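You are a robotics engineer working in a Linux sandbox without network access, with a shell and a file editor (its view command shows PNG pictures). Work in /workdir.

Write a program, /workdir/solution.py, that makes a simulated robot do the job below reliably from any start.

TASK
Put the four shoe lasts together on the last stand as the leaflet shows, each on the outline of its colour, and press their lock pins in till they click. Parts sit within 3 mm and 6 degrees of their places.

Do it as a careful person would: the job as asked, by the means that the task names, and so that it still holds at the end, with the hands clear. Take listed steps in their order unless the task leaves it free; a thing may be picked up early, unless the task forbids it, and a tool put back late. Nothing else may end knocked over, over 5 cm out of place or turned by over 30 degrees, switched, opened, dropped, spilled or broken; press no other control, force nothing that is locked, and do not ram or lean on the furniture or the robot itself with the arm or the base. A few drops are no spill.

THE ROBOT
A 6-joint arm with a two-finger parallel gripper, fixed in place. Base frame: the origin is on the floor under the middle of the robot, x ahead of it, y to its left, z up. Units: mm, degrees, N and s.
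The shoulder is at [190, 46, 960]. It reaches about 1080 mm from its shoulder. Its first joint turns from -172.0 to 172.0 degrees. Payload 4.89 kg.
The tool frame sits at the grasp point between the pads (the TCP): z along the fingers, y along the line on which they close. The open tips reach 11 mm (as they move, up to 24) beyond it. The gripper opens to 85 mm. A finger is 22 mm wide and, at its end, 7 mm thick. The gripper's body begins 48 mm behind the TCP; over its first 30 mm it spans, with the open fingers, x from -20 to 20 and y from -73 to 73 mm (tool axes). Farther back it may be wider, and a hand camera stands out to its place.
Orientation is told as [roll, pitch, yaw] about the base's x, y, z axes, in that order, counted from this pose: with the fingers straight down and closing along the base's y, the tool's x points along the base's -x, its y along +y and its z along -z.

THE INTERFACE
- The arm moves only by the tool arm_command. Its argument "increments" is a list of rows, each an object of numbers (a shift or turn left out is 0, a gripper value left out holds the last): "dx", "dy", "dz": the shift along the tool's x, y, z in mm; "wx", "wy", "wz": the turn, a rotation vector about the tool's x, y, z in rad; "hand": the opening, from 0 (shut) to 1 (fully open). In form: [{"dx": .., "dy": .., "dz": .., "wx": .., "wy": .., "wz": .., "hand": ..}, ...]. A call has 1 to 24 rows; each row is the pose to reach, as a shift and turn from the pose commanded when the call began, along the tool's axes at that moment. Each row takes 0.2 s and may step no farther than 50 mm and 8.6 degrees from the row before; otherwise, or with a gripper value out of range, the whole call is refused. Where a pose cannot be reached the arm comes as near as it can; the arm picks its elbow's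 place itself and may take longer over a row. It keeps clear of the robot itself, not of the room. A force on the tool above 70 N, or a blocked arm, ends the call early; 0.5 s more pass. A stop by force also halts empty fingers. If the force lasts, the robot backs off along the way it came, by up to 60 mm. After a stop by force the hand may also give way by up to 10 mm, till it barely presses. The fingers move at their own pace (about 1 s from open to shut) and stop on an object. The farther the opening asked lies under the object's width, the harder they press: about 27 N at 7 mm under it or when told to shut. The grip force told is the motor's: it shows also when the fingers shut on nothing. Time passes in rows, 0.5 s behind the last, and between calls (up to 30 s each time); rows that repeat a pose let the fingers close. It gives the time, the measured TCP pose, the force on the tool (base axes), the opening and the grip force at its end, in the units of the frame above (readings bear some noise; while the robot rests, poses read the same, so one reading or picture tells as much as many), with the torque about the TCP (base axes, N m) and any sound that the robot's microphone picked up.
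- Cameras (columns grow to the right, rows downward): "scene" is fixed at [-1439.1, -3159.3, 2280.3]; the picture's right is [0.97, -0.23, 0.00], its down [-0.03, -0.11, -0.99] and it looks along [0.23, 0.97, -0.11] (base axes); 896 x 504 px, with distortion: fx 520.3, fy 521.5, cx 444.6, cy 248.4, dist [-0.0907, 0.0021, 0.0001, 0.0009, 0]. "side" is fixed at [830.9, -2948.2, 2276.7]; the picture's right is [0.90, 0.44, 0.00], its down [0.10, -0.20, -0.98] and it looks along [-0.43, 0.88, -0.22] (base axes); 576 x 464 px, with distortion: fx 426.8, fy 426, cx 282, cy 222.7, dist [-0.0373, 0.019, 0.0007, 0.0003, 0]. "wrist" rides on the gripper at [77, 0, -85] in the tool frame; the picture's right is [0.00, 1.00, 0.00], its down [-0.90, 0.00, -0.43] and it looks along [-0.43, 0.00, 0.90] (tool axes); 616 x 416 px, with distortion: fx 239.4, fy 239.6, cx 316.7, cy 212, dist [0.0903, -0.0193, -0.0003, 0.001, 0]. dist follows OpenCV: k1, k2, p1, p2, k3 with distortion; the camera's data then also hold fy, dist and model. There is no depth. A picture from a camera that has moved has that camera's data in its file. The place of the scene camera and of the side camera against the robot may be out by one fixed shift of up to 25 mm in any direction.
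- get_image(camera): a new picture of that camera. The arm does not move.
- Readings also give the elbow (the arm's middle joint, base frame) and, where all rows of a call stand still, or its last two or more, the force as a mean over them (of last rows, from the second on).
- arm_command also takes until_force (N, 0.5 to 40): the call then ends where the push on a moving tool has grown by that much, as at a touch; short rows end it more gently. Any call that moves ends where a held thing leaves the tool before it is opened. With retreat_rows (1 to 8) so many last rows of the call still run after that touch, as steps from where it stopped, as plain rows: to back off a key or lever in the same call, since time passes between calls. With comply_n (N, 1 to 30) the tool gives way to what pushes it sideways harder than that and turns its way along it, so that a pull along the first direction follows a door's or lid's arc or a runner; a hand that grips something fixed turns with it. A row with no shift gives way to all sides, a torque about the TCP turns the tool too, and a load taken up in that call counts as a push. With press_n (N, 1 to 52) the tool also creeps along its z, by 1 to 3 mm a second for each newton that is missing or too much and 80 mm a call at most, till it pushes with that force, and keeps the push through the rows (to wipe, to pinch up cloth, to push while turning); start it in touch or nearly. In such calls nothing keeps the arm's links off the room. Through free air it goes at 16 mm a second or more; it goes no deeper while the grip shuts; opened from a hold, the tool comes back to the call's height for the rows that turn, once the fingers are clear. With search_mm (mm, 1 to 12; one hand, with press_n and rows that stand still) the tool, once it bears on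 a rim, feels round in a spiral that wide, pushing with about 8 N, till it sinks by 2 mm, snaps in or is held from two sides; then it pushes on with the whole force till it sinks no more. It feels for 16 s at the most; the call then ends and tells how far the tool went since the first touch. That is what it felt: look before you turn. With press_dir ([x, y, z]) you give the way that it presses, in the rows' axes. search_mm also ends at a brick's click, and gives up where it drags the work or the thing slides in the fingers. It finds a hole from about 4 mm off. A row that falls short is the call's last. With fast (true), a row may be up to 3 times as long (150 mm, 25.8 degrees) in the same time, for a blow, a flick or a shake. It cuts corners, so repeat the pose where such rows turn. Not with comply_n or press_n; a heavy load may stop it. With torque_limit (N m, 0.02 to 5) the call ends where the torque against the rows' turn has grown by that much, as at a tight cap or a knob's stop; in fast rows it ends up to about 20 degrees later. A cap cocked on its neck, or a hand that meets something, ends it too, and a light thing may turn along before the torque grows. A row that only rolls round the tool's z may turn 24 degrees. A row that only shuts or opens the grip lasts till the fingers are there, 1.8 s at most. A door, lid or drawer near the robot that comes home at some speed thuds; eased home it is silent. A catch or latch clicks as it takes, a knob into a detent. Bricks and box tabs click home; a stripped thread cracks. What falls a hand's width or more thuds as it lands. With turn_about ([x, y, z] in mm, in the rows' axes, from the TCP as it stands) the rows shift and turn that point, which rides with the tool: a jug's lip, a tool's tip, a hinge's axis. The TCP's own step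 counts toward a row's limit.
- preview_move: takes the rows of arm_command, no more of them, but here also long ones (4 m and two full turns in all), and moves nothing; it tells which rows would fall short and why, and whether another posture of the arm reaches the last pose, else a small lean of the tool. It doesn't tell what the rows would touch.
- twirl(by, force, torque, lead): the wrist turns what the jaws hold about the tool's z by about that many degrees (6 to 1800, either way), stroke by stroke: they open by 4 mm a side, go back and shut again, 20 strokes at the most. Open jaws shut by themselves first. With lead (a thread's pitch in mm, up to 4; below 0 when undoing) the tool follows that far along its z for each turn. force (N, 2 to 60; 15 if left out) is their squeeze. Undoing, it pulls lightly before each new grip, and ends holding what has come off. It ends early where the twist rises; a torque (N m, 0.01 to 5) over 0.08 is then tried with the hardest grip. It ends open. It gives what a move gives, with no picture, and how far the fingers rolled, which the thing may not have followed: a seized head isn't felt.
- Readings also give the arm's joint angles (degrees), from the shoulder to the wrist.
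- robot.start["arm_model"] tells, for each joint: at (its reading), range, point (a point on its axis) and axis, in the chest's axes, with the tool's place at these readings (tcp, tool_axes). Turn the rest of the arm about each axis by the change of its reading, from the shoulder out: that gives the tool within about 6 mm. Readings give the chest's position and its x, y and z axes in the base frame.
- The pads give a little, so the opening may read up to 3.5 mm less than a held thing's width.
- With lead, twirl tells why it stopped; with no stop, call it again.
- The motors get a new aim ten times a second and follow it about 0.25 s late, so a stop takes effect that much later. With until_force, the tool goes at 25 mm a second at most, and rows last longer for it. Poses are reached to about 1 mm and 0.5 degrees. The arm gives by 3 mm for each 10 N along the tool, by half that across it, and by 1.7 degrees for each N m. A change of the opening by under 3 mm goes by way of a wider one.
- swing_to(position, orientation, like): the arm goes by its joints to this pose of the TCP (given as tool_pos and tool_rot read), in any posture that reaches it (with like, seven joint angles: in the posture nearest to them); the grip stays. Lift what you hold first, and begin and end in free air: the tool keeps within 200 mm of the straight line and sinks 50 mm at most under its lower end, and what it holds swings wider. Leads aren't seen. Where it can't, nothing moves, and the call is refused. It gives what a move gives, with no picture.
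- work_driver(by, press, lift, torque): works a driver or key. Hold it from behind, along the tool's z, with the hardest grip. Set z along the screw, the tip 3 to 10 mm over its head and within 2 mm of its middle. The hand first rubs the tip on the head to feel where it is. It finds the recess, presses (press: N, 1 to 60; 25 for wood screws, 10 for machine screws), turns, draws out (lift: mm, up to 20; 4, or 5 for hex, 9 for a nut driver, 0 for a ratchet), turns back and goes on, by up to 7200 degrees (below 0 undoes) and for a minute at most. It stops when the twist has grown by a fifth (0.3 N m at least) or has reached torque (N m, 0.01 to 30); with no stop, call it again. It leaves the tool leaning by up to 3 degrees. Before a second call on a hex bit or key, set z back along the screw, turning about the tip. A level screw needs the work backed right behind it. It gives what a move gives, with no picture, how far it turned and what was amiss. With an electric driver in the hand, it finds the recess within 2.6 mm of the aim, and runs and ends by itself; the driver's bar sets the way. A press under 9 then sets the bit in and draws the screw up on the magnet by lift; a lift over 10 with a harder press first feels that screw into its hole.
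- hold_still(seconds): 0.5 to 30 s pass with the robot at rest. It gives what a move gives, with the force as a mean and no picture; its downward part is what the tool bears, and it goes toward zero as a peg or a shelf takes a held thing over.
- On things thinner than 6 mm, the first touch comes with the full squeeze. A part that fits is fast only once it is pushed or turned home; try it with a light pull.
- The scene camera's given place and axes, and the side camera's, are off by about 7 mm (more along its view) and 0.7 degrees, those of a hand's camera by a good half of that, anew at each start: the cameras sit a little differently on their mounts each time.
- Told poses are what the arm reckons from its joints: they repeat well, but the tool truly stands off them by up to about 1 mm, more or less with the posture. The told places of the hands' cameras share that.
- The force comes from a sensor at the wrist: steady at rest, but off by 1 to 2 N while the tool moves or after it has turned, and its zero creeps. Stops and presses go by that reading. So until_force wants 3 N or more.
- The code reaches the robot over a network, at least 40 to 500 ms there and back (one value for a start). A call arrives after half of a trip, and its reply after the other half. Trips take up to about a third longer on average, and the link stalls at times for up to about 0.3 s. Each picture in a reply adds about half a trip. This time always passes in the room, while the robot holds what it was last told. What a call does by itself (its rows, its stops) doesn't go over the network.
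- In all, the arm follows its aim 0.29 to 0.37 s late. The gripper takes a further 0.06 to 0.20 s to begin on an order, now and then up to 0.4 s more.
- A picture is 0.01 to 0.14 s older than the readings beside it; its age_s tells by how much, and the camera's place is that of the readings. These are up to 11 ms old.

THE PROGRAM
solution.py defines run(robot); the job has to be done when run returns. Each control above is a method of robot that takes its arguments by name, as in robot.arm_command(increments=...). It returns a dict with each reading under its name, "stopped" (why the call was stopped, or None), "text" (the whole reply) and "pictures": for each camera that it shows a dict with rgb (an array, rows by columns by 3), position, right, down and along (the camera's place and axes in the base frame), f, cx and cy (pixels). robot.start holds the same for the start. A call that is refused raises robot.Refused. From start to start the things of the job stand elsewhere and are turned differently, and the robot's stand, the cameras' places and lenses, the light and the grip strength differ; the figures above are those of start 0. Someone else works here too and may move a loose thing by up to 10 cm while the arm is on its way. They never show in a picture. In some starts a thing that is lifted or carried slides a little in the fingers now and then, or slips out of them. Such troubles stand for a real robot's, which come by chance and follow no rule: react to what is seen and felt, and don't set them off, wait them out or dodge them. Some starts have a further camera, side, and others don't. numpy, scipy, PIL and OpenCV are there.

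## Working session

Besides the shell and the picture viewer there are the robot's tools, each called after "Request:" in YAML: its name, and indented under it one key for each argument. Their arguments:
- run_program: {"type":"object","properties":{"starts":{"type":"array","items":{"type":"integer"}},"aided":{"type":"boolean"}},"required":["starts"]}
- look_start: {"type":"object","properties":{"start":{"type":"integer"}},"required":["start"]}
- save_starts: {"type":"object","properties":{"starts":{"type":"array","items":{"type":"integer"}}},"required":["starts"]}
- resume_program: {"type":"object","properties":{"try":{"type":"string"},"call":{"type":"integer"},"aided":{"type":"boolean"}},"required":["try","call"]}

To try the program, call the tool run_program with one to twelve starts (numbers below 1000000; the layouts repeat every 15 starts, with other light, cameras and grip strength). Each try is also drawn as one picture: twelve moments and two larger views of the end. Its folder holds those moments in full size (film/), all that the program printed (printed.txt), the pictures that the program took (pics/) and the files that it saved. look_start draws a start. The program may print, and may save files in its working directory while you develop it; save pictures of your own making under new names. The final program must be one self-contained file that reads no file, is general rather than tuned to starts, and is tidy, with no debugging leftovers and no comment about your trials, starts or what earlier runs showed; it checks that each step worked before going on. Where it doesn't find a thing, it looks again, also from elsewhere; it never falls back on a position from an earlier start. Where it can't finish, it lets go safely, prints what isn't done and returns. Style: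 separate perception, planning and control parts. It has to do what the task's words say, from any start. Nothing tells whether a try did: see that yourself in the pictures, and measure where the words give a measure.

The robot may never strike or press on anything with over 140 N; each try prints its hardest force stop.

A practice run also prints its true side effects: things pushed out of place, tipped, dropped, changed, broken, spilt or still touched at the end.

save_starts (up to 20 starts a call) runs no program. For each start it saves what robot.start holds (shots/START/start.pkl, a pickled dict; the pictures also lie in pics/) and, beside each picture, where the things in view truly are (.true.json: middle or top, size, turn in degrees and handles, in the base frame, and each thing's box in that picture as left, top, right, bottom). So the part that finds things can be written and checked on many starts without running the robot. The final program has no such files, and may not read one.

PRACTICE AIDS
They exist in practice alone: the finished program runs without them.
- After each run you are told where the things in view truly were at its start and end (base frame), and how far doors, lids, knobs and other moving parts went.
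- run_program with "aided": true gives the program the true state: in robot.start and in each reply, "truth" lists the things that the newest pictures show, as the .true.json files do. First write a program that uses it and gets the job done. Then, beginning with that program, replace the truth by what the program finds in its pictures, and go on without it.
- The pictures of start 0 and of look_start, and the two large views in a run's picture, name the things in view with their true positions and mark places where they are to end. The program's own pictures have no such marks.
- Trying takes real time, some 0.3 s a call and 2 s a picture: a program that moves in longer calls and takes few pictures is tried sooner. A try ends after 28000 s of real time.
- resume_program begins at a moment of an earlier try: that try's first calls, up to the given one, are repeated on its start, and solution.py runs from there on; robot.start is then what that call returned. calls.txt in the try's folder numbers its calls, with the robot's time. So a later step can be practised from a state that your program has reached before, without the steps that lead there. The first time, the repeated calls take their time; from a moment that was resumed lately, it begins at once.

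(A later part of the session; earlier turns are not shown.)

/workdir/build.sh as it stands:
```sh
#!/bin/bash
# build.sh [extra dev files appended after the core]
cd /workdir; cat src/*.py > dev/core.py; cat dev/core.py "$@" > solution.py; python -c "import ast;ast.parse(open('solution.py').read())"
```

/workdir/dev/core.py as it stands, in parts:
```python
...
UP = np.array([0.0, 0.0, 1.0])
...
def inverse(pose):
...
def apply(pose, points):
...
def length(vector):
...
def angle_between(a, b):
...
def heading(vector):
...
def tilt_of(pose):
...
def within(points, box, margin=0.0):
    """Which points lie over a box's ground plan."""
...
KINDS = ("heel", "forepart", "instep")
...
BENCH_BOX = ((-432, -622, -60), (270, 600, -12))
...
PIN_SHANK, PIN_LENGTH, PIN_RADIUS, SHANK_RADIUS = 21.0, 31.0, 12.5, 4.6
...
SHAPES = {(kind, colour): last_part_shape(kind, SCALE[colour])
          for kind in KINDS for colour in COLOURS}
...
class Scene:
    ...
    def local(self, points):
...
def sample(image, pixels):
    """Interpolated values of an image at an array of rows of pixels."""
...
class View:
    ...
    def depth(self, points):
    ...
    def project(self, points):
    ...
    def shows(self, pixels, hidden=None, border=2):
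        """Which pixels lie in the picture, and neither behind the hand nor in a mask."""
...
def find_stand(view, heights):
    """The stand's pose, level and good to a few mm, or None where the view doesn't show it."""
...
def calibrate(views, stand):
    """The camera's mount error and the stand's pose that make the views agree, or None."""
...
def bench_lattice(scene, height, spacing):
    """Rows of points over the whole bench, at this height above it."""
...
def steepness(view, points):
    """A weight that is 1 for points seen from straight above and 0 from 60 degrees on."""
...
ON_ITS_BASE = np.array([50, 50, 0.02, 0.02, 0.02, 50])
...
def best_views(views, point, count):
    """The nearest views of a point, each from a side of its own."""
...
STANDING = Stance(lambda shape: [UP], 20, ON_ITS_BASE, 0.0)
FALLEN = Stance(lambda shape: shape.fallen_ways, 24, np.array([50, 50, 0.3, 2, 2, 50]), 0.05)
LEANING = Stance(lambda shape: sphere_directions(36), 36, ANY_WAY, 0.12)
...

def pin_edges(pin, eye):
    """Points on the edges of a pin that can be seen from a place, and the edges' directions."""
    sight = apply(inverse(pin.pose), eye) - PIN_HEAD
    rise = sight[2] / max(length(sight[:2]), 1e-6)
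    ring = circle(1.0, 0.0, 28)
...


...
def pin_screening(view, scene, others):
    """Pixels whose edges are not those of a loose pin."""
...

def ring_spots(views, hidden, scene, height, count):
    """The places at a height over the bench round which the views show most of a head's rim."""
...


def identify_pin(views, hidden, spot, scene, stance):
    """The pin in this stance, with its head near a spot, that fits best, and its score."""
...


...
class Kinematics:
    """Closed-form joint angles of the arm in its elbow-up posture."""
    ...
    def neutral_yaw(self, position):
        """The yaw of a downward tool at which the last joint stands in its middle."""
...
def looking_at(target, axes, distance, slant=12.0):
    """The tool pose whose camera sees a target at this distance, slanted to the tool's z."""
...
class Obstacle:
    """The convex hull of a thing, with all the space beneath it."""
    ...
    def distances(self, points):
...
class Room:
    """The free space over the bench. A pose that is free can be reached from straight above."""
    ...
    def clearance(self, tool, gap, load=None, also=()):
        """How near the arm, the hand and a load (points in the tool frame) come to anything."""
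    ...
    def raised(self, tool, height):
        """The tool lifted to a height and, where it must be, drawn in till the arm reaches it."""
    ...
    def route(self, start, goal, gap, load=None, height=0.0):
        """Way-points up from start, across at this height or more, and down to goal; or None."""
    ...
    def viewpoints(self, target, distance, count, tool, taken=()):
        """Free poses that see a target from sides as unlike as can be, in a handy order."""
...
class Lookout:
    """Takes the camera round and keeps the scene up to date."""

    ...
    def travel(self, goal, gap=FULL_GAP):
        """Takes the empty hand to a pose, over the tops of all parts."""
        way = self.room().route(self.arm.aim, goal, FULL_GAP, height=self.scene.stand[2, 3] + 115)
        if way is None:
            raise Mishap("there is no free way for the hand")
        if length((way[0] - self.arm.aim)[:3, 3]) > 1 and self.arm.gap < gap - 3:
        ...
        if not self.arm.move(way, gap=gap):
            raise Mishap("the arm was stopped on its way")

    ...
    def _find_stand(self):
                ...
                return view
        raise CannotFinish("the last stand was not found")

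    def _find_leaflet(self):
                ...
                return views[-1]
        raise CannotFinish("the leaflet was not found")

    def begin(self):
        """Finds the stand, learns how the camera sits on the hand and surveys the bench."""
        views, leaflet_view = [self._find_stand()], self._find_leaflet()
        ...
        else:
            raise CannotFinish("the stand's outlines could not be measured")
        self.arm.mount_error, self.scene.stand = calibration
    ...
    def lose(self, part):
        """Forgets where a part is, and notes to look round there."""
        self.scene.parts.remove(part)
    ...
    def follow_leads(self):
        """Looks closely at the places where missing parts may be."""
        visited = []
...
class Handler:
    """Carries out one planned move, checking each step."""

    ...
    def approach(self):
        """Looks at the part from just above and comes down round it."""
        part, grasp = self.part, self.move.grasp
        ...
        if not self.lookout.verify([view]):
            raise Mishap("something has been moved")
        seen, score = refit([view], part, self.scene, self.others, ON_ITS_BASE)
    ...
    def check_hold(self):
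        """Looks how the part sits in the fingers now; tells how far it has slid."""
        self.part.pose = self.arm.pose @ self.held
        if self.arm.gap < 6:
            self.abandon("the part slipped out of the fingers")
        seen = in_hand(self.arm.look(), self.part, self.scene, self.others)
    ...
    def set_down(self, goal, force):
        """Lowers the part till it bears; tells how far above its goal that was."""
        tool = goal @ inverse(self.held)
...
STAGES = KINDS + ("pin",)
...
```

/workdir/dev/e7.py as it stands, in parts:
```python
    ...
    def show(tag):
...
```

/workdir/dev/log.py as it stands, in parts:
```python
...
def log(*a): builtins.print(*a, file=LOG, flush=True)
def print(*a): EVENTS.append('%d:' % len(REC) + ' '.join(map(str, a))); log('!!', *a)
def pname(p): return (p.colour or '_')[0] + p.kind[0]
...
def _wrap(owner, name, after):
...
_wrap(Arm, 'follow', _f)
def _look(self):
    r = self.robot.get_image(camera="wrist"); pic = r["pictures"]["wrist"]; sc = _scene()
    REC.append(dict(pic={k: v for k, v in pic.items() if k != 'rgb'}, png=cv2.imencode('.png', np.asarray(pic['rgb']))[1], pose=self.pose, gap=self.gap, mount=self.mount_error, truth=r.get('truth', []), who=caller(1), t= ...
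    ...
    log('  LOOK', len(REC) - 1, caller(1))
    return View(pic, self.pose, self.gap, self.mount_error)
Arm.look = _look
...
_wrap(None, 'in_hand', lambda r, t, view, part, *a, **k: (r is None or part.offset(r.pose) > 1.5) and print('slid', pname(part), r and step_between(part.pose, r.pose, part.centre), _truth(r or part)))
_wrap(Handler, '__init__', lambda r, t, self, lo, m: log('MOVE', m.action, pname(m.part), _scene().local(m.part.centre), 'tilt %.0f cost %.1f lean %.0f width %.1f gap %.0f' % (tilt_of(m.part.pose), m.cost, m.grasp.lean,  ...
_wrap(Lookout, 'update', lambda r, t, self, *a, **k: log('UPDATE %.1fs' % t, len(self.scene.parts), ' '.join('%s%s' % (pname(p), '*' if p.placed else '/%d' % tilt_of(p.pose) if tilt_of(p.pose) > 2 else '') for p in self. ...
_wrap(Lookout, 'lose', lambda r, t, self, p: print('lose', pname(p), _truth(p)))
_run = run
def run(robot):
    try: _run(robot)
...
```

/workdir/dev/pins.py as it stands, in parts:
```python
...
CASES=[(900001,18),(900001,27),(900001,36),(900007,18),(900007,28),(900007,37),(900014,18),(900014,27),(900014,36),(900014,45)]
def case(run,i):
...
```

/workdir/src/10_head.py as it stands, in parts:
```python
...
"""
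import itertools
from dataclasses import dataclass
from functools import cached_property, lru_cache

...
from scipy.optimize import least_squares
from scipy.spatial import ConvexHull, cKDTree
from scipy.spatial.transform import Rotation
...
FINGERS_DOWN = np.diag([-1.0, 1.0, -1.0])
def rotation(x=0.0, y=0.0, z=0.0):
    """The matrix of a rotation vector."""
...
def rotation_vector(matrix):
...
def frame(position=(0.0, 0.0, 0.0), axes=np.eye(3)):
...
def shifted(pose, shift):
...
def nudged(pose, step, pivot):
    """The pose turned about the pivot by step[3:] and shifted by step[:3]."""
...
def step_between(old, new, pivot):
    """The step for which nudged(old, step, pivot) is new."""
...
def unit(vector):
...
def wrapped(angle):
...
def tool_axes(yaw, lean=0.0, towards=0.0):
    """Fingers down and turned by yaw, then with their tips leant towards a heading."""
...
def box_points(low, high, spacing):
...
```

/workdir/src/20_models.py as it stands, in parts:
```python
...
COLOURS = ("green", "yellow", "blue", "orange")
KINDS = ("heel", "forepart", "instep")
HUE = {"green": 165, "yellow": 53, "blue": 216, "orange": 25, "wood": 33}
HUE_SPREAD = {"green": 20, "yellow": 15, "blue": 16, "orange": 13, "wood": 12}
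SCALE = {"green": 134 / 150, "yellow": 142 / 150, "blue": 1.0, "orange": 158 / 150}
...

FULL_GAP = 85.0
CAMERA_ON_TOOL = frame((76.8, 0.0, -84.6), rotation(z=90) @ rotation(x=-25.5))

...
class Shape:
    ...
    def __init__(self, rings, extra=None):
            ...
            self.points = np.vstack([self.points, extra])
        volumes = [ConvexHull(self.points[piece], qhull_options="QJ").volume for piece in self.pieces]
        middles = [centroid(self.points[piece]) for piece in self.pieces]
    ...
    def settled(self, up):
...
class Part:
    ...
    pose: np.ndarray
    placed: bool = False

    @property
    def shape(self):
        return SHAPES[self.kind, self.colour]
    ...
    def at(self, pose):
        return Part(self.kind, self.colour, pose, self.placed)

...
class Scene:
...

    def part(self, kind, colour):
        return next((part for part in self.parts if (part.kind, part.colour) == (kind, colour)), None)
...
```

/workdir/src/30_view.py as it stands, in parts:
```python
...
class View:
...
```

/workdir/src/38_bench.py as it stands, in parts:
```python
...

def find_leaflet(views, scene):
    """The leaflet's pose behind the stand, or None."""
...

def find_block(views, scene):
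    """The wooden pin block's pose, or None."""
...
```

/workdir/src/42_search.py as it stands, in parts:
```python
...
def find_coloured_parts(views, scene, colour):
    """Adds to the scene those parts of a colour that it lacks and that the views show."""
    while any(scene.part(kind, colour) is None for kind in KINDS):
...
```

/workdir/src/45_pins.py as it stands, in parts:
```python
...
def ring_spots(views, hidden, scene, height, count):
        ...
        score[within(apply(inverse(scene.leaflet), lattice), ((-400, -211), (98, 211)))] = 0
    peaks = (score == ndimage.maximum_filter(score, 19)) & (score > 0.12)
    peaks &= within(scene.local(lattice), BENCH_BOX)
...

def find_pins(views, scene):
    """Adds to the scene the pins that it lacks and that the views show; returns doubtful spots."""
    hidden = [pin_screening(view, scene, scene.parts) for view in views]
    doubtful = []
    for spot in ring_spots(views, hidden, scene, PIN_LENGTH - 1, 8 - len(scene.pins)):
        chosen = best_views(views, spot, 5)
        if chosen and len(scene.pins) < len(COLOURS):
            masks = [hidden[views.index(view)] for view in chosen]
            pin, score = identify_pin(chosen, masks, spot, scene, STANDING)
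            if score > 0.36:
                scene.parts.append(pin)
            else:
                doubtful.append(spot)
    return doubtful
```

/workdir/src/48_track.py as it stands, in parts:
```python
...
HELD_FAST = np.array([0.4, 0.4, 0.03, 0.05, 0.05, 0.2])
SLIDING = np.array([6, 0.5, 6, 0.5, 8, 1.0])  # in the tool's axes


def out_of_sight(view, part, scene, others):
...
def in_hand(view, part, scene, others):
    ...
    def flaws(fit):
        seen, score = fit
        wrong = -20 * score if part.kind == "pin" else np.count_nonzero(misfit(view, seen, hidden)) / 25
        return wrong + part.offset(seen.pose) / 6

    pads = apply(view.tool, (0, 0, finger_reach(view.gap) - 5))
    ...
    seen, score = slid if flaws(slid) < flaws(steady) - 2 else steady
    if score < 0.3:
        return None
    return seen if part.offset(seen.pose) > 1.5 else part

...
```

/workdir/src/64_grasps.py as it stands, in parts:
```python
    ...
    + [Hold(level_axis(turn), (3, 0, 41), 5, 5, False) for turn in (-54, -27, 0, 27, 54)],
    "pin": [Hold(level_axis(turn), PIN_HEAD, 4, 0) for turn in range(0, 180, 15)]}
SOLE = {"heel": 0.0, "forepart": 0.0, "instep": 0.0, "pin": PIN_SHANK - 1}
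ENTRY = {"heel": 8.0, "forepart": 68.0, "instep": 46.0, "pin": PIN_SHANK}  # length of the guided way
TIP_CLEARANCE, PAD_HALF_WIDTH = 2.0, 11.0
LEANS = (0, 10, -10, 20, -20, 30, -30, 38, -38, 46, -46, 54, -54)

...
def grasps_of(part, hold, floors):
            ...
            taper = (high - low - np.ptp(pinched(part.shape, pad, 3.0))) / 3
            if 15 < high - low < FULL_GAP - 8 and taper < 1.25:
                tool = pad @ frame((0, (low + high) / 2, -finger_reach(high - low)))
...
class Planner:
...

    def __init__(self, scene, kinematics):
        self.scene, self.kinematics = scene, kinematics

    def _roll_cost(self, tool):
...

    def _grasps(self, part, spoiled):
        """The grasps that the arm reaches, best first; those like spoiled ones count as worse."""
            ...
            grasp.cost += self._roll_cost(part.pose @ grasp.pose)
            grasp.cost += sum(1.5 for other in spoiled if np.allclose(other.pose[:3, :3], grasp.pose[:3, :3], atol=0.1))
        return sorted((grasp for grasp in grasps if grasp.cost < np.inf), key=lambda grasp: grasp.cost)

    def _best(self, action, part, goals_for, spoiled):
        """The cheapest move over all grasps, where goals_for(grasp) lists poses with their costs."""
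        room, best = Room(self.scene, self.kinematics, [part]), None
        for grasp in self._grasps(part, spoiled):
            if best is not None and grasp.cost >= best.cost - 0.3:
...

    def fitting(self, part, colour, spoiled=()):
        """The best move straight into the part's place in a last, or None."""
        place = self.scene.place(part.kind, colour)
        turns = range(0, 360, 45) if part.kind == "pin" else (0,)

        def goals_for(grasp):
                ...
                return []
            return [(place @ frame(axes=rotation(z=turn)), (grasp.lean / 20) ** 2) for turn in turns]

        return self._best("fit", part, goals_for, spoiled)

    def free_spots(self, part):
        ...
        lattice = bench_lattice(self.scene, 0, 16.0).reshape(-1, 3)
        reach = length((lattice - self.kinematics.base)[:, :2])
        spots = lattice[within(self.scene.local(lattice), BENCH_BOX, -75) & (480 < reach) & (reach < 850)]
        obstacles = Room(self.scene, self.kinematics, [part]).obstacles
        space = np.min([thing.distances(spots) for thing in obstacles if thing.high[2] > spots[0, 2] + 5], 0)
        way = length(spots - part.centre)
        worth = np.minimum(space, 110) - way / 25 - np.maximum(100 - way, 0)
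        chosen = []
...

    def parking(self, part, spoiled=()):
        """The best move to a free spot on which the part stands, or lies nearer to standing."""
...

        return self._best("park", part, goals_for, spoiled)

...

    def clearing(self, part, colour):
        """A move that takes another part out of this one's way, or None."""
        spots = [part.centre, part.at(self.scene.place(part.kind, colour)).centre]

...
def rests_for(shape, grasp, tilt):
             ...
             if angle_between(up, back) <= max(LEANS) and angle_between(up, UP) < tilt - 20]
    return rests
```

View /workdir/m.png

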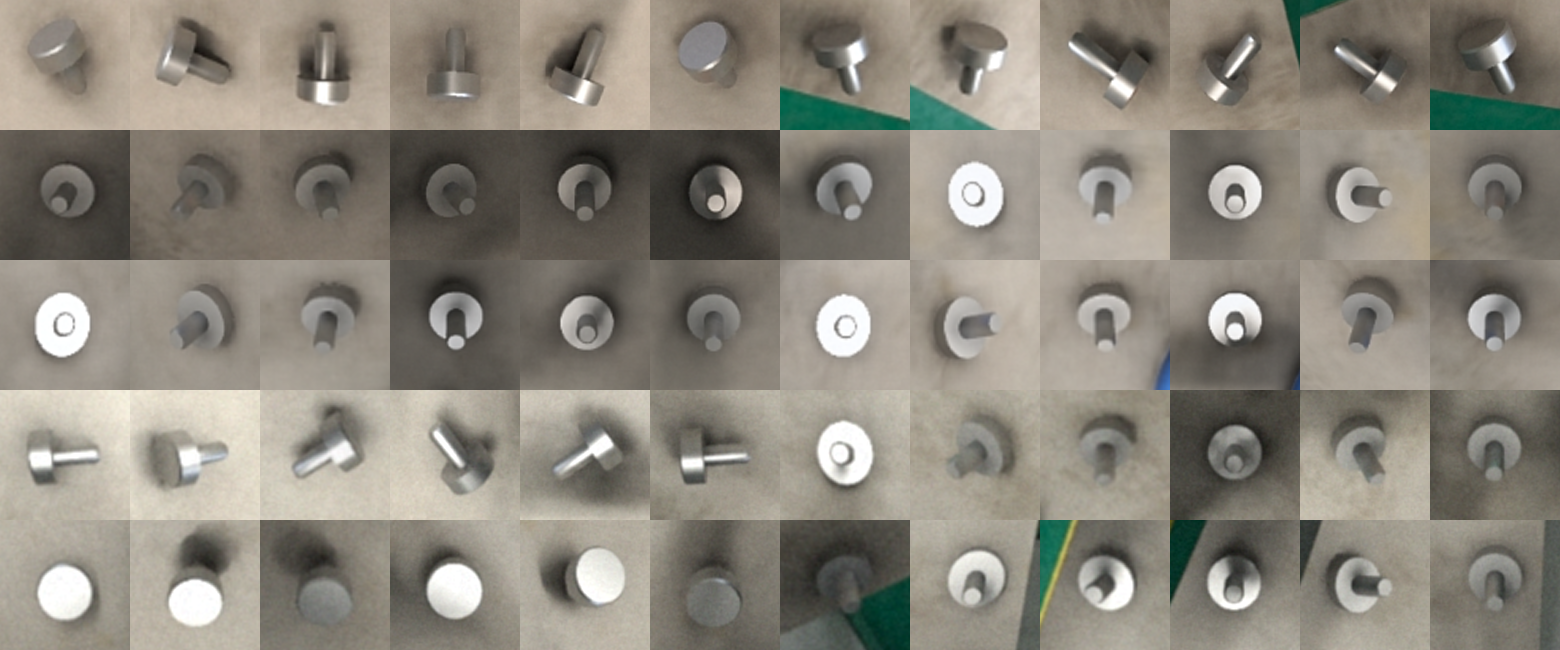

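```bash
cd /workdir; python - <<'E'
p='src/45_pins.py'; s=open(p).read()
a=s.index("def ring_spots"); 
s=s[:a]+'''def rim_likeness(edges, _):
    """How much of a level head's rim lies round each point of the lattice."""
    dx, dy = np.meshgrid(*[np.arange(-8, 9) * SPOT_SPACING] * 2, indexing="ij")
    band = np.exp(-0.5 * ((np.hypot(dx, dy) - PIN_RADIUS) / 1.3) ** 2)
    return sum(cv2.filter2D(edges[..., k], -1, band / band.sum() * wave(2 * np.arctan2(dy, dx)))
               for k, wave in enumerate((np.cos, np.sin)))


def knot_likeness(edges, shown):
    """How many more edges of mixed directions lie round each point than farther off."""
    def blurred(field, size):
        return cv2.GaussianBlur(field, (0, 0), size / SPOT_SPACING)

    mixed = blurred(length(edges), 9) - length(blurred(edges, 9))
    return mixed - blurred(mixed * shown, 35) / (blurred(1.0 * shown, 35) + 1e-3)


def pin_spots(views, hidden, scene, height, likeness):
    """The places at a height over the bench that look most like a pin, the likeliest first."""
    lattice = bench_lattice(scene, height, SPOT_SPACING)
    total, weights = 0.0, 0.15
    for view, mask in zip(views, hidden):
        pixels = view.project(lattice)
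        shown = view.shows(pixels, mask) & (view.depth(lattice) > 30)
        gx, gy = np.gradient(np.log(sample(cv2.GaussianBlur(view.grey, (0, 0), 0.7), pixels) + 25))
        edges = np.dstack([gx * gx - gy * gy, 2 * gx * gy]) * (shown / (gx * gx + gy * gy + 0.03 ** 2))[..., None]
        weight = shown * steepness(view, lattice) * (300 / length(lattice - view.eye)) ** 2
        total, weights = total + weight * likeness(edges, shown), weights + weight
    score = total / weights
    score[within(apply(inverse(scene.leaflet), lattice), ((-400, -211), (98, 211)))] = 0
    peaks = (score == ndimage.maximum_filter(score, 19)) & (score > 0.05) & within(scene.local(lattice), BENCH_BOX)
    global DEBUG; DEBUG = -np.sort(-score[peaks])
    return list(lattice[peaks][np.argsort(-score[peaks])])


'''+s[s.index("def identify_pin"):]
s=s.replace("\n\n\ndef pin_edges","\nSPOT_SPACING = 2.0\n\n\ndef pin_edges")
open(p,'w').write(s)
E
./build.sh; cd dev; export OMP_NUM_THREADS=1; cat > t25.py <<'E'
from pins import *
import core
np.set_printoptions(precision=2)
for c in CASES:
    vs,sc,t=case(*c); v3=vs[:3]; hid=[pin_screening(v,sc,sc.parts) for v in v3]
    sp=pin_spots(v3,hid,sc,12,knot_likeness); d=[length((s-t['centre'])[:2]) for s in sp]; k=int(np.argmin(d))
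    print(c,t['tilt'],'rank',k,'d %.0f'%d[k],core.DEBUG[:5])
    for j,s in enumerate(sp[:3]):
      for V in (v3,vs)[:1+(j==k)]:
        ch=best_views(V,s,5); o=[]
        if not ch: continue
        for st in (STANDING,FALLEN,LEANING):
            t0=time.time(); p,scv=identify_pin(ch,[pin_screening(v,sc,sc.parts) for v in ch],s,sc,st); o.append('%.2f'%scv+(' t%.0f e%.1f %.1fs'%(tilt_of(p.pose),length(apply(p.pose,(0,0,15.5))-t['centre']),time.time()-t0))*(j==k))
        print('     ','TRUE' if j==k else 'false',len(ch),' | '.join(o))
E
python t25.py
```

```text
(900001, 18) 67 rank 0 d 8 [0.43 0.41 0.24 0.16 0.13]
      TRUE 3 0.09 t0 e7.6 0.0s | 0.81 t67 e0.5 0.3s | 0.78 t67 e0.4 0.9s
      TRUE 5 -0.05 t0 e7.1 0.0s | 0.74 t67 e0.4 0.4s | 0.72 t67 e0.4 1.5s
      false 1 0.23 | 0.35 | 0.33
      false 1 0.13 | 0.35 | 0.48
(900001, 27) 90 rank 0 d 13 [0.35 0.32 0.14 0.12 0.08]
      TRUE 3 0.17 t0 e15.1 0.0s | 0.84 t86 e1.1 0.2s | 0.83 t87 e1.1 0.9s
      TRUE 5 -0.02 t0 e19.4 0.0s | 0.76 t88 e1.1 0.4s | 0.59 t93 e0.7 1.5s
      false 2 0.01 | -0.01 | 0.02
(900001, 36) 180 rank 0 d 4 [0.47 0.26 0.19 0.14 0.11]
      TRUE 3 0.19 t0 e7.4 0.0s | 1.08 t179 e0.5 0.2s | 1.07 t179 e0.4 0.9s
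      TRUE 5 0.11 t0 e7.0 0.0s | 1.08 t178 e0.6 0.4s | 0.97 t176 e1.0 1.6s
      false 1 -0.04 | 0.34 | 0.47
      false 1 0.12 | 0.30 | 0.54
(900007, 18) 180 rank 0 d 6 [0.44 0.37 0.31 0.3  0.24]
      TRUE 3 0.19 t0 e1.7 0.0s | 1.13 t178 e0.5 0.2s | 1.11 t178 e0.4 1.0s
      TRUE 5 0.03 t0 e8.5 0.0s | 1.26 t180 e0.5 0.4s | 1.15 t178 e0.4 1.7s
      false 2 0.08 | 0.15 | 0.21
(900007, 28) 180 rank 0 d 4 [0.42 0.29 0.14 0.13 0.12]
      TRUE 3 0.17 t0 e2.2 0.0s | 0.98 t179 e0.9 0.2s | 0.96 t179 e0.9 0.9s
      TRUE 5 0.13 t0 e2.1 0.0s | 1.07 t179 e0.8 0.4s | 1.05 t178 e0.8 1.5s
      false 2 0.19 | 0.38 | 0.40
      false 1 0.09 | 0.30 | 0.33
(900007, 37) 180 rank 0 d 5 [0.38 0.16 0.08 0.07 0.07]
      TRUE 3 0.20 t0 e1.7 0.0s | 1.16 t178 e0.9 0.2s | 1.14 t179 e1.0 0.9s
      TRUE 4 0.07 t0 e9.3 0.0s | 1.20 t179 e0.8 0.3s | 1.11 t178 e0.7 1.1s
      false 3 -0.08 | -0.01 | 0.08
      false 3 -0.05 | 0.04 | 0.15
(900014, 18) 90 rank 1 d 12 [0.42 0.39 0.27 0.17 0.17]
      false 1 0.26 | 0.37 | 0.41
      TRUE 3 0.05 t0 e6.9 0.0s | 0.64 t87 e0.6 0.2s | 0.58 t82 e1.8 0.8s
      TRUE 5 -0.05 t0 e16.3 0.0s | 0.68 t88 e0.7 0.4s | 0.61 t85 e1.0 1.4s
      false 1 0.12 | 0.40 | 0.43
(900014, 27) 180 rank 0 d 7 [0.42 0.32 0.2  0.17 0.17]
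      TRUE 3 0.16 t0 e2.3 0.0s | 0.84 t178 e1.2 0.2s | 0.82 t178 e1.2 0.9s
      TRUE 4 0.03 t0 e8.4 0.0s | 1.11 t179 e1.1 0.3s | 1.09 t179 e1.1 1.1s
      false 2 0.04 | 0.20 | 0.24
      false 1 0.18 | 0.31 | 0.41
(900014, 36) 0 rank 0 d 7 [0.39 0.3  0.24 0.16 0.16]
      TRUE 3 0.91 t0 e1.2 0.0s | 0.58 t177 e5.8 0.2s | 0.92 t3 e1.1 0.9s
      TRUE 5 1.03 t0 e1.2 0.0s | 0.37 t179 e5.0 0.4s | 1.02 t2 e1.0 1.4s
      false 3 -0.00 | 0.30 | 0.28
      false 2 -0.00 | 0.23 | 0.19
(900014, 45) 180 rank 0 d 3 [0.4  0.32 0.2  0.17 0.15]
      TRUE 3 0.14 t0 e7.0 0.0s | 0.93 t178 e1.2 0.2s | 0.98 t172 e2.3 0.9s
      TRUE 5 0.07 t0 e7.2 0.0s | 1.03 t178 e1.0 0.4s | 1.04 t175 e1.5 1.6s
      false 3 0.05 | 0.53 | 0.55
      false 1 0.28 | 0.44 | 0.57
```

```bash
cd /workdir; grep -h "refit approach _p" runs/012_start*/log.txt | awk '{printf "%s ",$5}'; echo; grep -h "refit grip.* _p" runs/012_start*/log.txt | awk '{printf "%s ",$5}'; echo; grep -h "refit approach [a-z]" runs/012_start*/log.txt | awk '{print $5}' | sort -n | head -8 | xargs;  grep -h "refit grip[^ ]* [a-z]" runs/012_start*/log.txt | awk '{print $5}' | sort -n | head -8 | xargs; grep -h "press" runs/012_start66/log.txt | head -5 | cut -c1-200; grep -h "set_down<fit" runs/012_start66/log.txt | tail -8 | cut -c1-200; cd dev; python -c "
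from core import *
for k in KINDS: print(k,[(round(angle_between(u,UP)),round(heading(u))) for u in SHAPES[k,'blue'].fallen_ways])"
```

```text
0.91 1.00 0.82 1.04 1.02 0.95 1.02 0.93 0.98 
0.45 0.50 0.54 0.48 0.68 0.37 0.63 0.48 0.50 0.59 0.65 0.80 0.66 0.31 0.61 0.40 0.43 0.41 0.44 0.51 
0.90 0.94 0.94 0.95 0.97 0.98 0.98 0.98
0.00 0.00 0.86 0.89 0.91 0.93 0.94 0.94
    travel<press t775 [-16.7 -44.4 133. ] short [-0.   0.4  0.9  0.1  0.2 -0. ] F [ 0.1  0.5 -1. ] gap 0.0 28.2   
    grip<press t776 [-16.7 -44.4 133. ] short [-0.   0.4  0.9  0.1  0.2 -0. ] F [ 0.3  0.5 -0.7] gap 0.0 29.2   
    lower<press t779 [-17.7 -43.3 109.4] short [ 1.  -0.4  0.1  0.3  0.3 -0. ] F [-0.5  0.1  0.3] gap 0.0 28.4   
    press t782 [-17.6 -43.7 101.6] short [ 0.9 -0.  12.3  0.3  0.3 -0. ] F [ 0.3 -0.4  0.7] gap 0.0 26.2 row 11: the force on the tool changed snap 
    press t784 [-17.2 -43.7 131.8] short [ 0.5 -0.3 -0.3  0.1  0.2 -0. ] F [ 0.5 -0.5 -0.8] gap 0.0 29.0   
    lower<set_down<fit t576 [  16.5 -131.9   46.6] short [-0.6 -0.2  2.5  0.1  0.1  0.3] F [-0.4  0.5  5.4] gap 37.0 35.5   
    lower<set_down<fit t617 [19.2 45.3 52.7] short [ 0.3  0.2  2.1 -0.3  0.2  0.4] F [-0.6  0.5  3.8] gap 38.3 35.0   
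    lower<set_down<fit t658 [ 19.  131.7  46.1] short [ 0.6 -0.5  2.9  0.1 -0.1  0.3] F [-2.2  0.5  5.6] gap 43.6 35.2   
    lower<set_down<fit t695 [ 17.7 -44.6  47.2] short [ 0.5 -0.4  2.8 -0.1  0.   0.4] F [-2.   0.1  6.6] gap 38.9 35.4   
    lower<set_down<fit t769 [-21.2 -44.   98.8] short [ 1.1 -0.3  9.2 -0.1 -0.5  0.1] F [ 1.1 -0.2 -1.4] gap 24.8 35.7 row 8: the force on the tool changed   
    lower<set_down<fit t836 [ -22.  -131.7  100. ] short [ 1.4 -0.   9.5  0.2 -0.7  0.2] F [1.7 0.5 0.6] gap 24.4 36.2 row 7: the force on the tool changed   
    lower<set_down<fit t904 [-19.6  44.2  97.7] short [ 0.3  0.2  8.  -0.  -0.7 -0. ] F [ 0.4 -0.5 -0.4] gap 24.8 35.1 row 8: the force on the tool changed   
    lower<set_down<fit t949 [-17.8 132.4  94.1] short [ 1.4 -0.2  2.9 -0.1 -0.1 -0.2] F [0.2 0.8 7.5] gap 24.4 35.9  snap 
heel [(96, -79), (96, 79), (90, 180), (180, -94)]
forepart [(180, 103)]
instep [(104, -92), (105, 93), (90, -31), (90, 0), (142, 179)]
```

```bash
cd /workdir; cat > src/70_arm.py <<'E'
# ======================================================================================
# Control: the arm
# ======================================================================================

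class Mishap(Exception):
    """A step went wrong in a way that a new look and a new plan may mend."""


class CannotFinish(Exception):
    """There is no way on."""


class Arm:
    """Sends poses to the robot and keeps its latest readings.

    Rows count from the measured pose, so each call makes up for what the last one missed.
    """

    MOST_ROWS = 24
    STIFFNESS = 2.3  # N for each mm that the aim lies beyond a contact

    def __init__(self, robot):
        self.robot = robot
        self.kinematics = Kinematics(robot.start)
        self.mount_error = np.eye(4)
        self.clicks = 0
        self._reading_errors = [np.zeros(6)]
        self._read(robot.start)

    def _read(self, reply):
        axes = Rotation.from_euler("xyz", reply["tool_rot"], degrees=True).as_matrix()
        self._reading = frame(reply["tool_pos"], axes @ FINGERS_DOWN)
        self.gap = float(reply["finger_gap"])
        self.clicks += any(word in str(reply.get("heard")) for word in ("snap", "click"))
        return reply

    @property
    def pose(self):
        """The tool's pose, rid of the readings' steady error against the camera's place."""
        return nudged(self._reading, np.mean(self._reading_errors, axis=0), self._reading[:3, 3])

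    def look(self):
        view = View(self.robot.get_image(camera="wrist")["pictures"]["wrist"], self.gap, self.mount_error)
        self._reading_errors.append(step_between(self._reading, view.tool, self._reading[:3, 3]))
        return view

    def follow(self, poses, gap=None, **options):
        """Runs through the poses; tells whether the arm got to the end."""
        hand = {} if gap is None else {"hand": float(np.clip(gap / FULL_GAP, 0, 1))}
        for first in range(0, len(poses), self.MOST_ROWS):
            rows = []
            for change in inverse(self.pose) @ poses[first:first + self.MOST_ROWS]:
                values = np.r_[change[:3, 3], np.radians(rotation_vector(change[:3, :3]))]
                rows.append(dict(zip(("dx", "dy", "dz", "wx", "wy", "wz"), np.round(values, 6).tolist()), **hand))
            try:
                reply = self._read(self.robot.arm_command(increments=rows, **options))
            except self.robot.Refused as refusal:
                raise Mishap(f"a move was refused: {refusal}") from refusal
            if reply["stopped"] or "out of reach" in reply["text"]:
                return False
        return True

    def move(self, goals, strides=(40.0,), gap=None, **options):
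        """Goes through the goals in straight lines, with a row's stride for each; the last holds on."""
        poses = [self.pose]
        for goal, stride in zip(goals, itertools.chain(strides, itertools.repeat(strides[-1]))):
            poses += self.kinematics.between(poses[-1], goal, stride)
        return self.follow(poses[1:] + poses[-1:], gap, **options)

    def lower(self, goal, force):
        """Goes to a goal, slowly at the end, unless something pushes back first."""
        way = (self.pose - goal)[:3, 3]
        if length(way) < 14:
            return self.move([goal], (2.0,), until_force=force)
        return self.move([shifted(goal, 10 * unit(way)), goal], (5.0, 2.0), until_force=force)

    def feel_in(self):
        """Feels round, pressing lightly down, till the held part sinks into the opening that it bears on."""
        self.follow([self.pose] * 2, press_n=9, search_mm=5, press_dir=(-self.pose[2, :3]).tolist())

    def grip(self, gap):
        self.follow([self.pose], gap)

    def height_over(self, pose):
        return self.pose[2, 3] - pose[2, 3]


E
cat > src/72_job.py <<'E'
# ======================================================================================
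# Control: looking round
# ======================================================================================

BENCH_HEIGHTS = np.arange(690, 820, 12)
# Views of the stand (yaw, lean, distance) and of the bench beside it (place along it, yaw).
STAND_VIEWS = ((0, -12, 300), (80, 28, 280), (90, -5, 360), (0, 28, 250),
               (-80, 28, 280), (-90, -5, 360), (-165, 0, 380))
BENCH_VIEWS = ((230, -90), (430, -90), (380, 0), (-380, 0), (-430, 90), (-230, 90))


class Lookout:
    """Takes the camera round and keeps the scene up to date."""

    def __init__(self, arm):
        self.arm, self.kinematics = arm, arm.kinematics
        self.scene = None
        self.leads = []
        self.surveys = 0

    def room(self, *without):
        return Room(self.scene, self.kinematics, without)

    def travel(self, goal, gap=FULL_GAP):
        """Takes the empty hand to a pose, over the tops of all parts."""
        way = self.room().route(self.arm.pose, goal, gap, height=self.scene.stand[2, 3] + 120)
        if way is None:
            raise Mishap("there is no free way for the hand")
        if abs(self.arm.gap - gap) > 3 and self.arm.height_over(way[0]) < -5:
            self.arm.move(way[:1], (25.0,))
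        if not self.arm.move(way, gap=gap):
            raise Mishap("the arm was stopped on its way")

    def look_at(self, target, distance):
        """Up to three views of a place, from different sides."""
        return self._views_from(self.room().viewpoints(target, distance, 3, self.arm.pose))

    def _views_from(self, poses):
        views = []
        for pose in poses:
            if self.room().clearance(pose, FULL_GAP) > 15:
                self.travel(pose)
                views.append(self.arm.look())
        return views

    def _facing(self, point, yaw, lean, distance):
        turn = heading(-self.scene.stand[:3, 0]) + yaw
        return looking_at(apply(self.scene.stand, point), tool_axes(turn, lean, turn), distance)

    def _find_stand(self):
        self.arm.move([shifted(self.arm.pose, UP * max(1100 - self.arm.pose[2, 3], 0))])
        for reach, bearing in itertools.product((560, 680, 450), (-12, -45, 20, 55, -80)):
            spot = self.kinematics.base * [1, 1, 0] + rotation(z=bearing) @ [reach, 0, 1060]
            self.arm.move([frame(spot, tool_axes(bearing, 10, bearing))], gap=FULL_GAP)
            view = self.arm.look()
            stand = find_stand(view, BENCH_HEIGHTS)
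            if stand is not None:
                self.scene = Scene(stand)
                return view
        raise CannotFinish("the last stand was not found")

    def _find_leaflet(self):
        for y in (0, -120, 120):
            for view in self._views_from([self._facing((-190, y, 110), 0, 35, 350)]):
                self.scene.leaflet = find_leaflet(view, self.scene)
                if self.scene.leaflet is not None:
                    return view
        raise CannotFinish("the leaflet was not found")

    def _calibrate(self, views):
        for turn in (0, 25, -25):
            views += self._views_from([self._facing((35, 0, 0), yaw + turn, *rest) for yaw, *rest in STAND_VIEWS])
            calibration = calibrate(views, self.scene.stand)
            if calibration is not None:
                self.arm.mount_error, self.scene.stand = calibration
                return views
        raise CannotFinish("the stand's outlines could not be measured")

    def begin(self):
        """Finds the stand, learns how the camera sits on the hand and surveys the bench."""
        stand_view, leaflet_view = self._find_stand(), self._find_leaflet()
        views = self._calibrate([stand_view]) + [leaflet_view]
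        for view in views:
            view.set_mount_error(self.arm.mount_error)
        self.scene.leaflet = find_leaflet(leaflet_view, self.scene, least=0.0)
        self.survey(views)

    def survey(self, views=None):
        """Looks over the whole bench, each time from other sides."""
        x, turn = ((20, 0), (-150, 30), (120, -30))[self.surveys % 3]
        self.surveys += 1
        views = views or self.look_at(apply(self.scene.stand, (x, 0, 0)), 340)
        views += self._views_from([self._facing((x, y, -12), yaw + turn, 8, 380) for y, yaw in BENCH_VIEWS])
        block = find_block(views, self.scene)
        if block is not None:
            self.scene.block = block
        self.update(views)

    def inspect(self):
        """Looks at each half of the stand; tells whether all parts that were fitted are still there."""
        fitted = [part for part in self.scene.parts if part.placed]
        self.update(self.look_at(apply(self.scene.stand, (20, 0, 20)), 280))
        return all(part in self.scene.parts for part in fitted)

    def lose(self, part):
        """Forgets where a part is, and notes to look round there."""
        self.scene.parts.remove(part)
        self.leads.insert(0, np.r_[part.centre[:2], self.scene.stand[2, 3]])

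    def verify(self, views):
        """Tells whether the views agree with the scene; parts that they lack are lost."""
        gone = [part for part in self.scene.parts if is_gone(views, part, self.scene)]
        for part in gone:
            self.lose(part)
        return not gone

    def update(self, views):
        self.verify(views)
        known = list(self.scene.parts)
        self.leads += find_missing_parts(views, self.scene)
        for part in self.scene.others(*known):
            if tilt_of(part.pose) > 3:
                self.study(part)

    def study(self, part):
        """Measures a fallen part from close by, and drops it from the scene if it was a mistake."""
        views = self.look_at(part.centre, 200)
        if len(views) > 1:
            seen, score = refit(views, part, self.scene, self.scene.others(part), ANY_WAY)
            part.pose = seen.pose
            if score < 0.5:
                self.scene.parts.remove(part)

    def follow_leads(self):
        """Looks closely at the places where missing parts may be."""
        visited = []
        while self.leads and not self.scene.complete and len(visited) < 4:
            lead = self.leads.pop(0)
            if all(length((lead - place)[:2]) > 40 for place in visited):
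                visited.append(lead)
                self.update(self.look_at(lead, 250))
        self.leads = []


# ======================================================================================
# Control: handling parts
# ======================================================================================

SEAT_TOLERANCE = 1.5
AIM_SHIFTS = ((0, 0), (0, 0), (1.3, 0), (-1.3, 0), (0, 1.3), (0, -1.3))  # for one try after another


class Handler:
    """Carries out one planned move, checking each step."""

    def __init__(self, lookout, move, aim_shifts):
        self.lookout, self.arm, self.scene = lookout, lookout.arm, lookout.scene
        self.move, self.part, self.aim_shifts = move, move.part, aim_shifts
        self.others = self.scene.others(self.part)
        self.room = lookout.room(self.part)
        self.pick = None  # the tool's pose where it takes the part
        self.held = None  # the part's pose in the tool frame

    def carry_out(self):
        self.approach()
        try:
            {"fit": self.fit, "park": self.park, "rake": self.rake}[self.move.action]()
        finally:
            if self.held is not None:
                self.put_back()

    def approach(self):
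        """Looks at the part from just above and comes down round it."""
        part, grasp = self.part, self.move.grasp
        tool = part.pose @ grasp.pose
        self.lookout.travel(self.room.raised(tool, tool[2, 3] + 85))
        view = self.arm.look()
        if not self.lookout.verify([view]):
            raise Mishap("something has been moved")
        seen, score = refit([view], part, self.scene, self.others, ON_ITS_BASE)
        if score < (0.35 if part.kind == "pin" else 0.55):
            self.lookout.lose(part)
            raise Mishap(f"the {part.name} is not as it was")
        moved, part.pose = part.offset(seen.pose), seen.pose
        if moved > 3:
            raise Mishap(f"the {part.name} has shifted")
        self.pick = part.pose @ grasp.pose
        self.arm.grip(self.move.gap)
        self.arm.move([shifted(self.pick, 45 * UP)], (10.0,), until_force=6)
        if self.arm.move([shifted(self.pick, 6 * UP)], (10.0,), until_force=6):
            self.arm.lower(self.pick, 5)
        if length((self.arm.pose - self.pick)[:3, 3]) > 2.5:
            self.abandon(f"the fingers met something at the {part.name}")

    def grip(self):
        """Shuts the fingers and notes how the part sits in them."""
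        self.arm.grip(0)
        if self.part.kind == "pin":
            held, score = inverse(self.arm.pose) @ self.part.pose, 1.0
            held[1, 3] -= apply(held, self.part.shape.centre)[1]
        else:
            view = self.arm.look()
            seen, score = refit([view], self.part, self.scene, self.others, SQUEEZED)
            held = inverse(view.tool) @ seen.pose
        if abs(self.arm.gap - self.move.grasp.width) > 6.5 or score < 0.3:
            self.arm.grip(max(self.move.gap, self.arm.gap + 6))
            self.abandon(f"the grip on the {self.part.name} is not as planned")
        self.held = held

    def withdraw(self):
        self.held, tool = None, self.arm.pose
        self.arm.move([self.room.raised(tool, tool[2, 3] + rise) for rise in (30, 80)], (15.0, 30.0))

    def abandon(self, reason):
        self.withdraw()
        self.lookout.lose(self.part)
        raise Mishap(reason)

    def feel_hold(self):
        self.part.pose = self.arm.pose @ self.held
        if self.arm.gap < 5:
            self.abandon(f"the {self.part.name} slipped out of the fingers")

    def check_hold(self):
        """Looks how the part sits in the fingers now; tells how far it has slid.

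        A pin is too small to slide far and stay in the fingers: it is fitted by feel.
        """
        self.feel_hold()
        if self.part.kind == "pin":
            return 0.0
        view = self.arm.look()
        self.part.pose = view.tool @ self.held
        seen = in_hand(view, self.part, self.scene, self.others)
        if seen is None:
            raise Mishap(f"the {self.part.name} has turned in the fingers")
        slid, self.part.pose = self.part.offset(seen.pose), seen.pose
        self.held = inverse(view.tool) @ seen.pose
        return slid

    def tool_for(self, pose):
        return pose @ inverse(self.held)

    def carry(self, tool):
        way = self.room.route(self.arm.pose, tool, self.arm.gap, apply(self.held, self.part.shape.hull))
        return way is not None and self.arm.move(way, (15.0, 30.0))

    def carry_over(self, shift):
        """Carries the part to a place in free air near its goal, and makes up for any slide."""
        for _ in range(3):
            arrived = self.carry(self.tool_for(shifted(self.move.goal, shift)))
            slid = self.check_hold()
            if self.room.clearance(self.tool_for(shifted(self.move.goal, 5 * UP)), self.arm.gap) < -1:
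                break
            if arrived and slid < 3:
                return
        raise Mishap(f"the {self.part.name} cannot be put down as it is held")

    def set_down(self, goal, force):
        """Lowers the part till it bears; tells how far above its goal that was."""
        self.arm.lower(self.tool_for(shifted(goal, -2.5 * UP)), force)
        self.feel_hold()
        return self.arm.height_over(self.tool_for(goal))

    def release(self):
        grasp = Grasp(inverse(self.held), self.arm.gap, 0.0, False)
        opening = self.room.opening(self.part.at(shifted(self.part.pose, 3 * UP)), grasp)
        self.arm.grip(opening[0] if opening else self.arm.gap + 10)
        self.withdraw()

    def put_back(self):
        """Sets the part down where it was taken, to be looked at and gripped anew."""
        self.carry(shifted(self.pick, 40 * UP))
        if self.arm.gap >= 5:
            self.arm.lower(shifted(self.arm.pose, -self.arm.height_over(self.pick) * UP), 4)
            self.arm.grip(max(self.move.gap, self.arm.gap + 6))
        self.part.pose = self.arm.pose @ self.held
        self.withdraw()
        self.lookout.lose(self.part)

    def rake(self):
        stroke = (self.move.goal - self.part.pose)[:3, 3]
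        self.arm.move([shifted(self.pick, stroke)], (6.0,), until_force=10)
        self.arm.move([shifted(self.arm.pose, -5 * unit(stroke))])
        self.part.pose = self.move.goal
        self.withdraw()
        self.lookout.lose(self.part)

    def park(self):
        self.grip()
        self.carry_over(22 * UP)
        self.set_down(self.move.goal, 4)
        self.release()
        self.part.pose = self.move.goal
        if tilt_of(self.move.goal) > 3:
            self.lookout.lose(self.part)
        else:
            self.lookout.verify([self.arm.look()])

    def enter(self, place):
        """Lowers the part into the start of its guided way; tells whether it went in."""
        touch = self.tool_for(shifted(place, ENTRY[self.part.kind] * UP))
        if self.arm.move([shifted(touch, 16 * UP)], (20.0,)):
            went_freely = self.arm.lower(shifted(touch, 4 * UP), 5) and self.arm.lower(shifted(touch, -7 * UP), 6)
            self.feel_hold()
            if not went_freely:
                self.arm.feel_in()
            if self.check_hold() < 2.5 and self.arm.height_over(touch) < -5.5:
                return True
        self.feel_hold()
        return False

    def fit(self):
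        self.grip()
        part, goal = self.part, self.move.goal
        place = self.scene.nearest_place(part.at(goal))
        seat = frame(place[:3, 3], goal[:3, :3])
        hover = shifted(seat, (ENTRY[part.kind] + 20) * UP)
        # Foreparts and insteps are looked at a little ahead of their heels, which have their colour.
        ahead = place[:3, 0] * (60 if part.kind in ("forepart", "instep") else 0)
        for shift in itertools.islice(self.aim_shifts, 1 if part.kind == "pin" else 3):
            self.carry_over((hover - goal)[:3, 3] + ahead)
            aside = place[:3, :2] @ shift
            if self.enter(shifted(seat, aside)):
                height = self.set_down(shifted(goal, aside), 12) if self.part.pose[2, 3] > goal[2, 3] else 0.0
                self.release()
                part.placed, part.home = True, part.kind != "pin" and abs(height) < SEAT_TOLERANCE
                part.pose = place if part.home or part.kind == "pin" else shifted(place, height * UP)
                self.lookout.verify([self.arm.look()])
                return
            self.arm.move([shifted(self.arm.pose, -self.arm.height_over(self.tool_for(hover)) * UP)], (5.0,))
            self.feel_hold()
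        raise Mishap(f"the {part.name} would not go in")


# ======================================================================================
# Control: the job
# ======================================================================================

PRESS_POINTS = {"heel": (-18, 0, 68), "forepart": (23, 0, 22), "instep": (12, 0, 46), "pin": (0, 0, PIN_LENGTH)}
MOST_STEPS, MOST_SEARCHES = 90, 4


class Job:
    """Works through the leaflet's steps: all heels, all foreparts, all insteps, all pins."""

    def __init__(self, robot):
        self.arm = Arm(robot)
        self.lookout = Lookout(self.arm)
        self.spoiled_grasps = defaultdict(list)
        self.aim_shifts = defaultdict(lambda: itertools.cycle(AIM_SHIFTS))
        self.clicked = set()
        self.searches = 0

    @property
    def scene(self):
        return self.lookout.scene

    def open_places(self):
        return [(kind, colour) for kind in STAGES for colour in COLOURS
                if not (self.scene and getattr(self.scene.occupant(kind, colour), "home", False))]

    def work(self):
        self.lookout.begin()
        inspected = STAGES[0]
        for _ in range(MOST_STEPS):
            try:
                self.recover()
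                stage = next((kind for kind, _ in self.open_places()), None)
                if stage != inspected:
                    if self.lookout.inspect():
                        inspected = stage
                elif stage is None:
                    return
                else:
                    self.advance(stage)
            except Mishap as mishap:
                print(f"Trying again: {mishap}.")
        raise CannotFinish("too many steps went wrong")

    def recover(self):
        """Looks for parts that have just gone missing: near where they were, then everywhere."""
        if self.lookout.leads:
            self.lookout.follow_leads()
            if not self.scene.complete:
                self.lookout.survey()
                self.lookout.follow_leads()

    def advance(self, kind):
        """Takes the next step with the parts of one kind."""
        for part in self.scene.parts:
            if part.kind == kind and part.placed and not part.home:
                return self.press_home(part)
        move = Planner(self.scene, self.arm.kinematics, self.spoiled_grasps).next_move(kind)
        if move is None:
            return self.search_again(kind)
        clicks = self.arm.clicks
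        try:
            Handler(self.lookout, move, self.aim_shifts[move.part.name]).carry_out()
        except Mishap:
            self.spoiled_grasps[move.part.name].append(move.grasp)
            raise
        if move.action == "fit":
            del self.aim_shifts[move.part.name]
            if kind == "pin" and self.arm.clicks > clicks:
                self.clicked.add(self.scene.nearest_colour(move.part))

    def search_again(self, kind):
        self.searches += 1
        if self.searches > MOST_SEARCHES:
            raise CannotFinish(f"a {kind} is missing or cannot be reached")
        for part in [part for part in self.scene.parts if part.kind == kind and not part.placed]:
            self.lookout.lose(part)
        self.lookout.survey()
        self.lookout.follow_leads()

    def press(self, part, force):
        """Presses on a part with the shut finger tips; tells how far above its seat it stayed."""
        place = self.scene.nearest_place(part)
        point = apply(place, PRESS_POINTS[part.kind]) + UP * finger_reach(0)
        neutral = self.arm.kinematics.neutral_yaw(point)
        tool = frame(point, tool_axes(neutral + wrapped(2 * (heading(place[:3, 0]) - neutral)) / 2))
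        above = shifted(tool, (ENTRY[part.kind] + 14) * UP)
        if self.arm.gap > 3 or length((self.arm.pose - above)[:2, 3]) > 10:
            self.lookout.travel(self.lookout.room().raised(above, place[2, 3] + 120), gap=0)
            self.arm.grip(0)
        self.arm.move([above], (15.0,))
        depth = force / Arm.STIFFNESS
        self.arm.lower(shifted(tool, -depth * UP), min(force + 12, 40))
        height = self.arm.height_over(tool)
        self.arm.move([shifted(above, depth * UP)], (12.0,))
        return height

    def press_home(self, part):
        """Presses a part in till it is felt to be seated, or a pin till it is heard to click."""
        colour = self.scene.nearest_colour(part)
        for force in (15, 30):
            clicks = self.arm.clicks
            height = self.press(part, force)
            if part.kind == "pin" and self.arm.clicks > clicks:
                self.clicked.add(colour)
            if height < -2 * SEAT_TOLERANCE:
                self.lookout.lose(part)
                raise Mishap(f"the {part.name} is not in its place")
            part.home = colour in self.clicked if part.kind == "pin" else height < SEAT_TOLERANCE
            part.pose = shifted(self.scene.nearest_place(part), (0 if part.home else height) * UP)
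            if part.home:
                return
        part.placed = False
        raise Mishap(f"the {part.name} does not go home")

    def stand_clear(self):
        if self.scene is not None:
            self.arm.move([self.lookout.room().raised(self.arm.pose, self.scene.stand[2, 3] + 200)])


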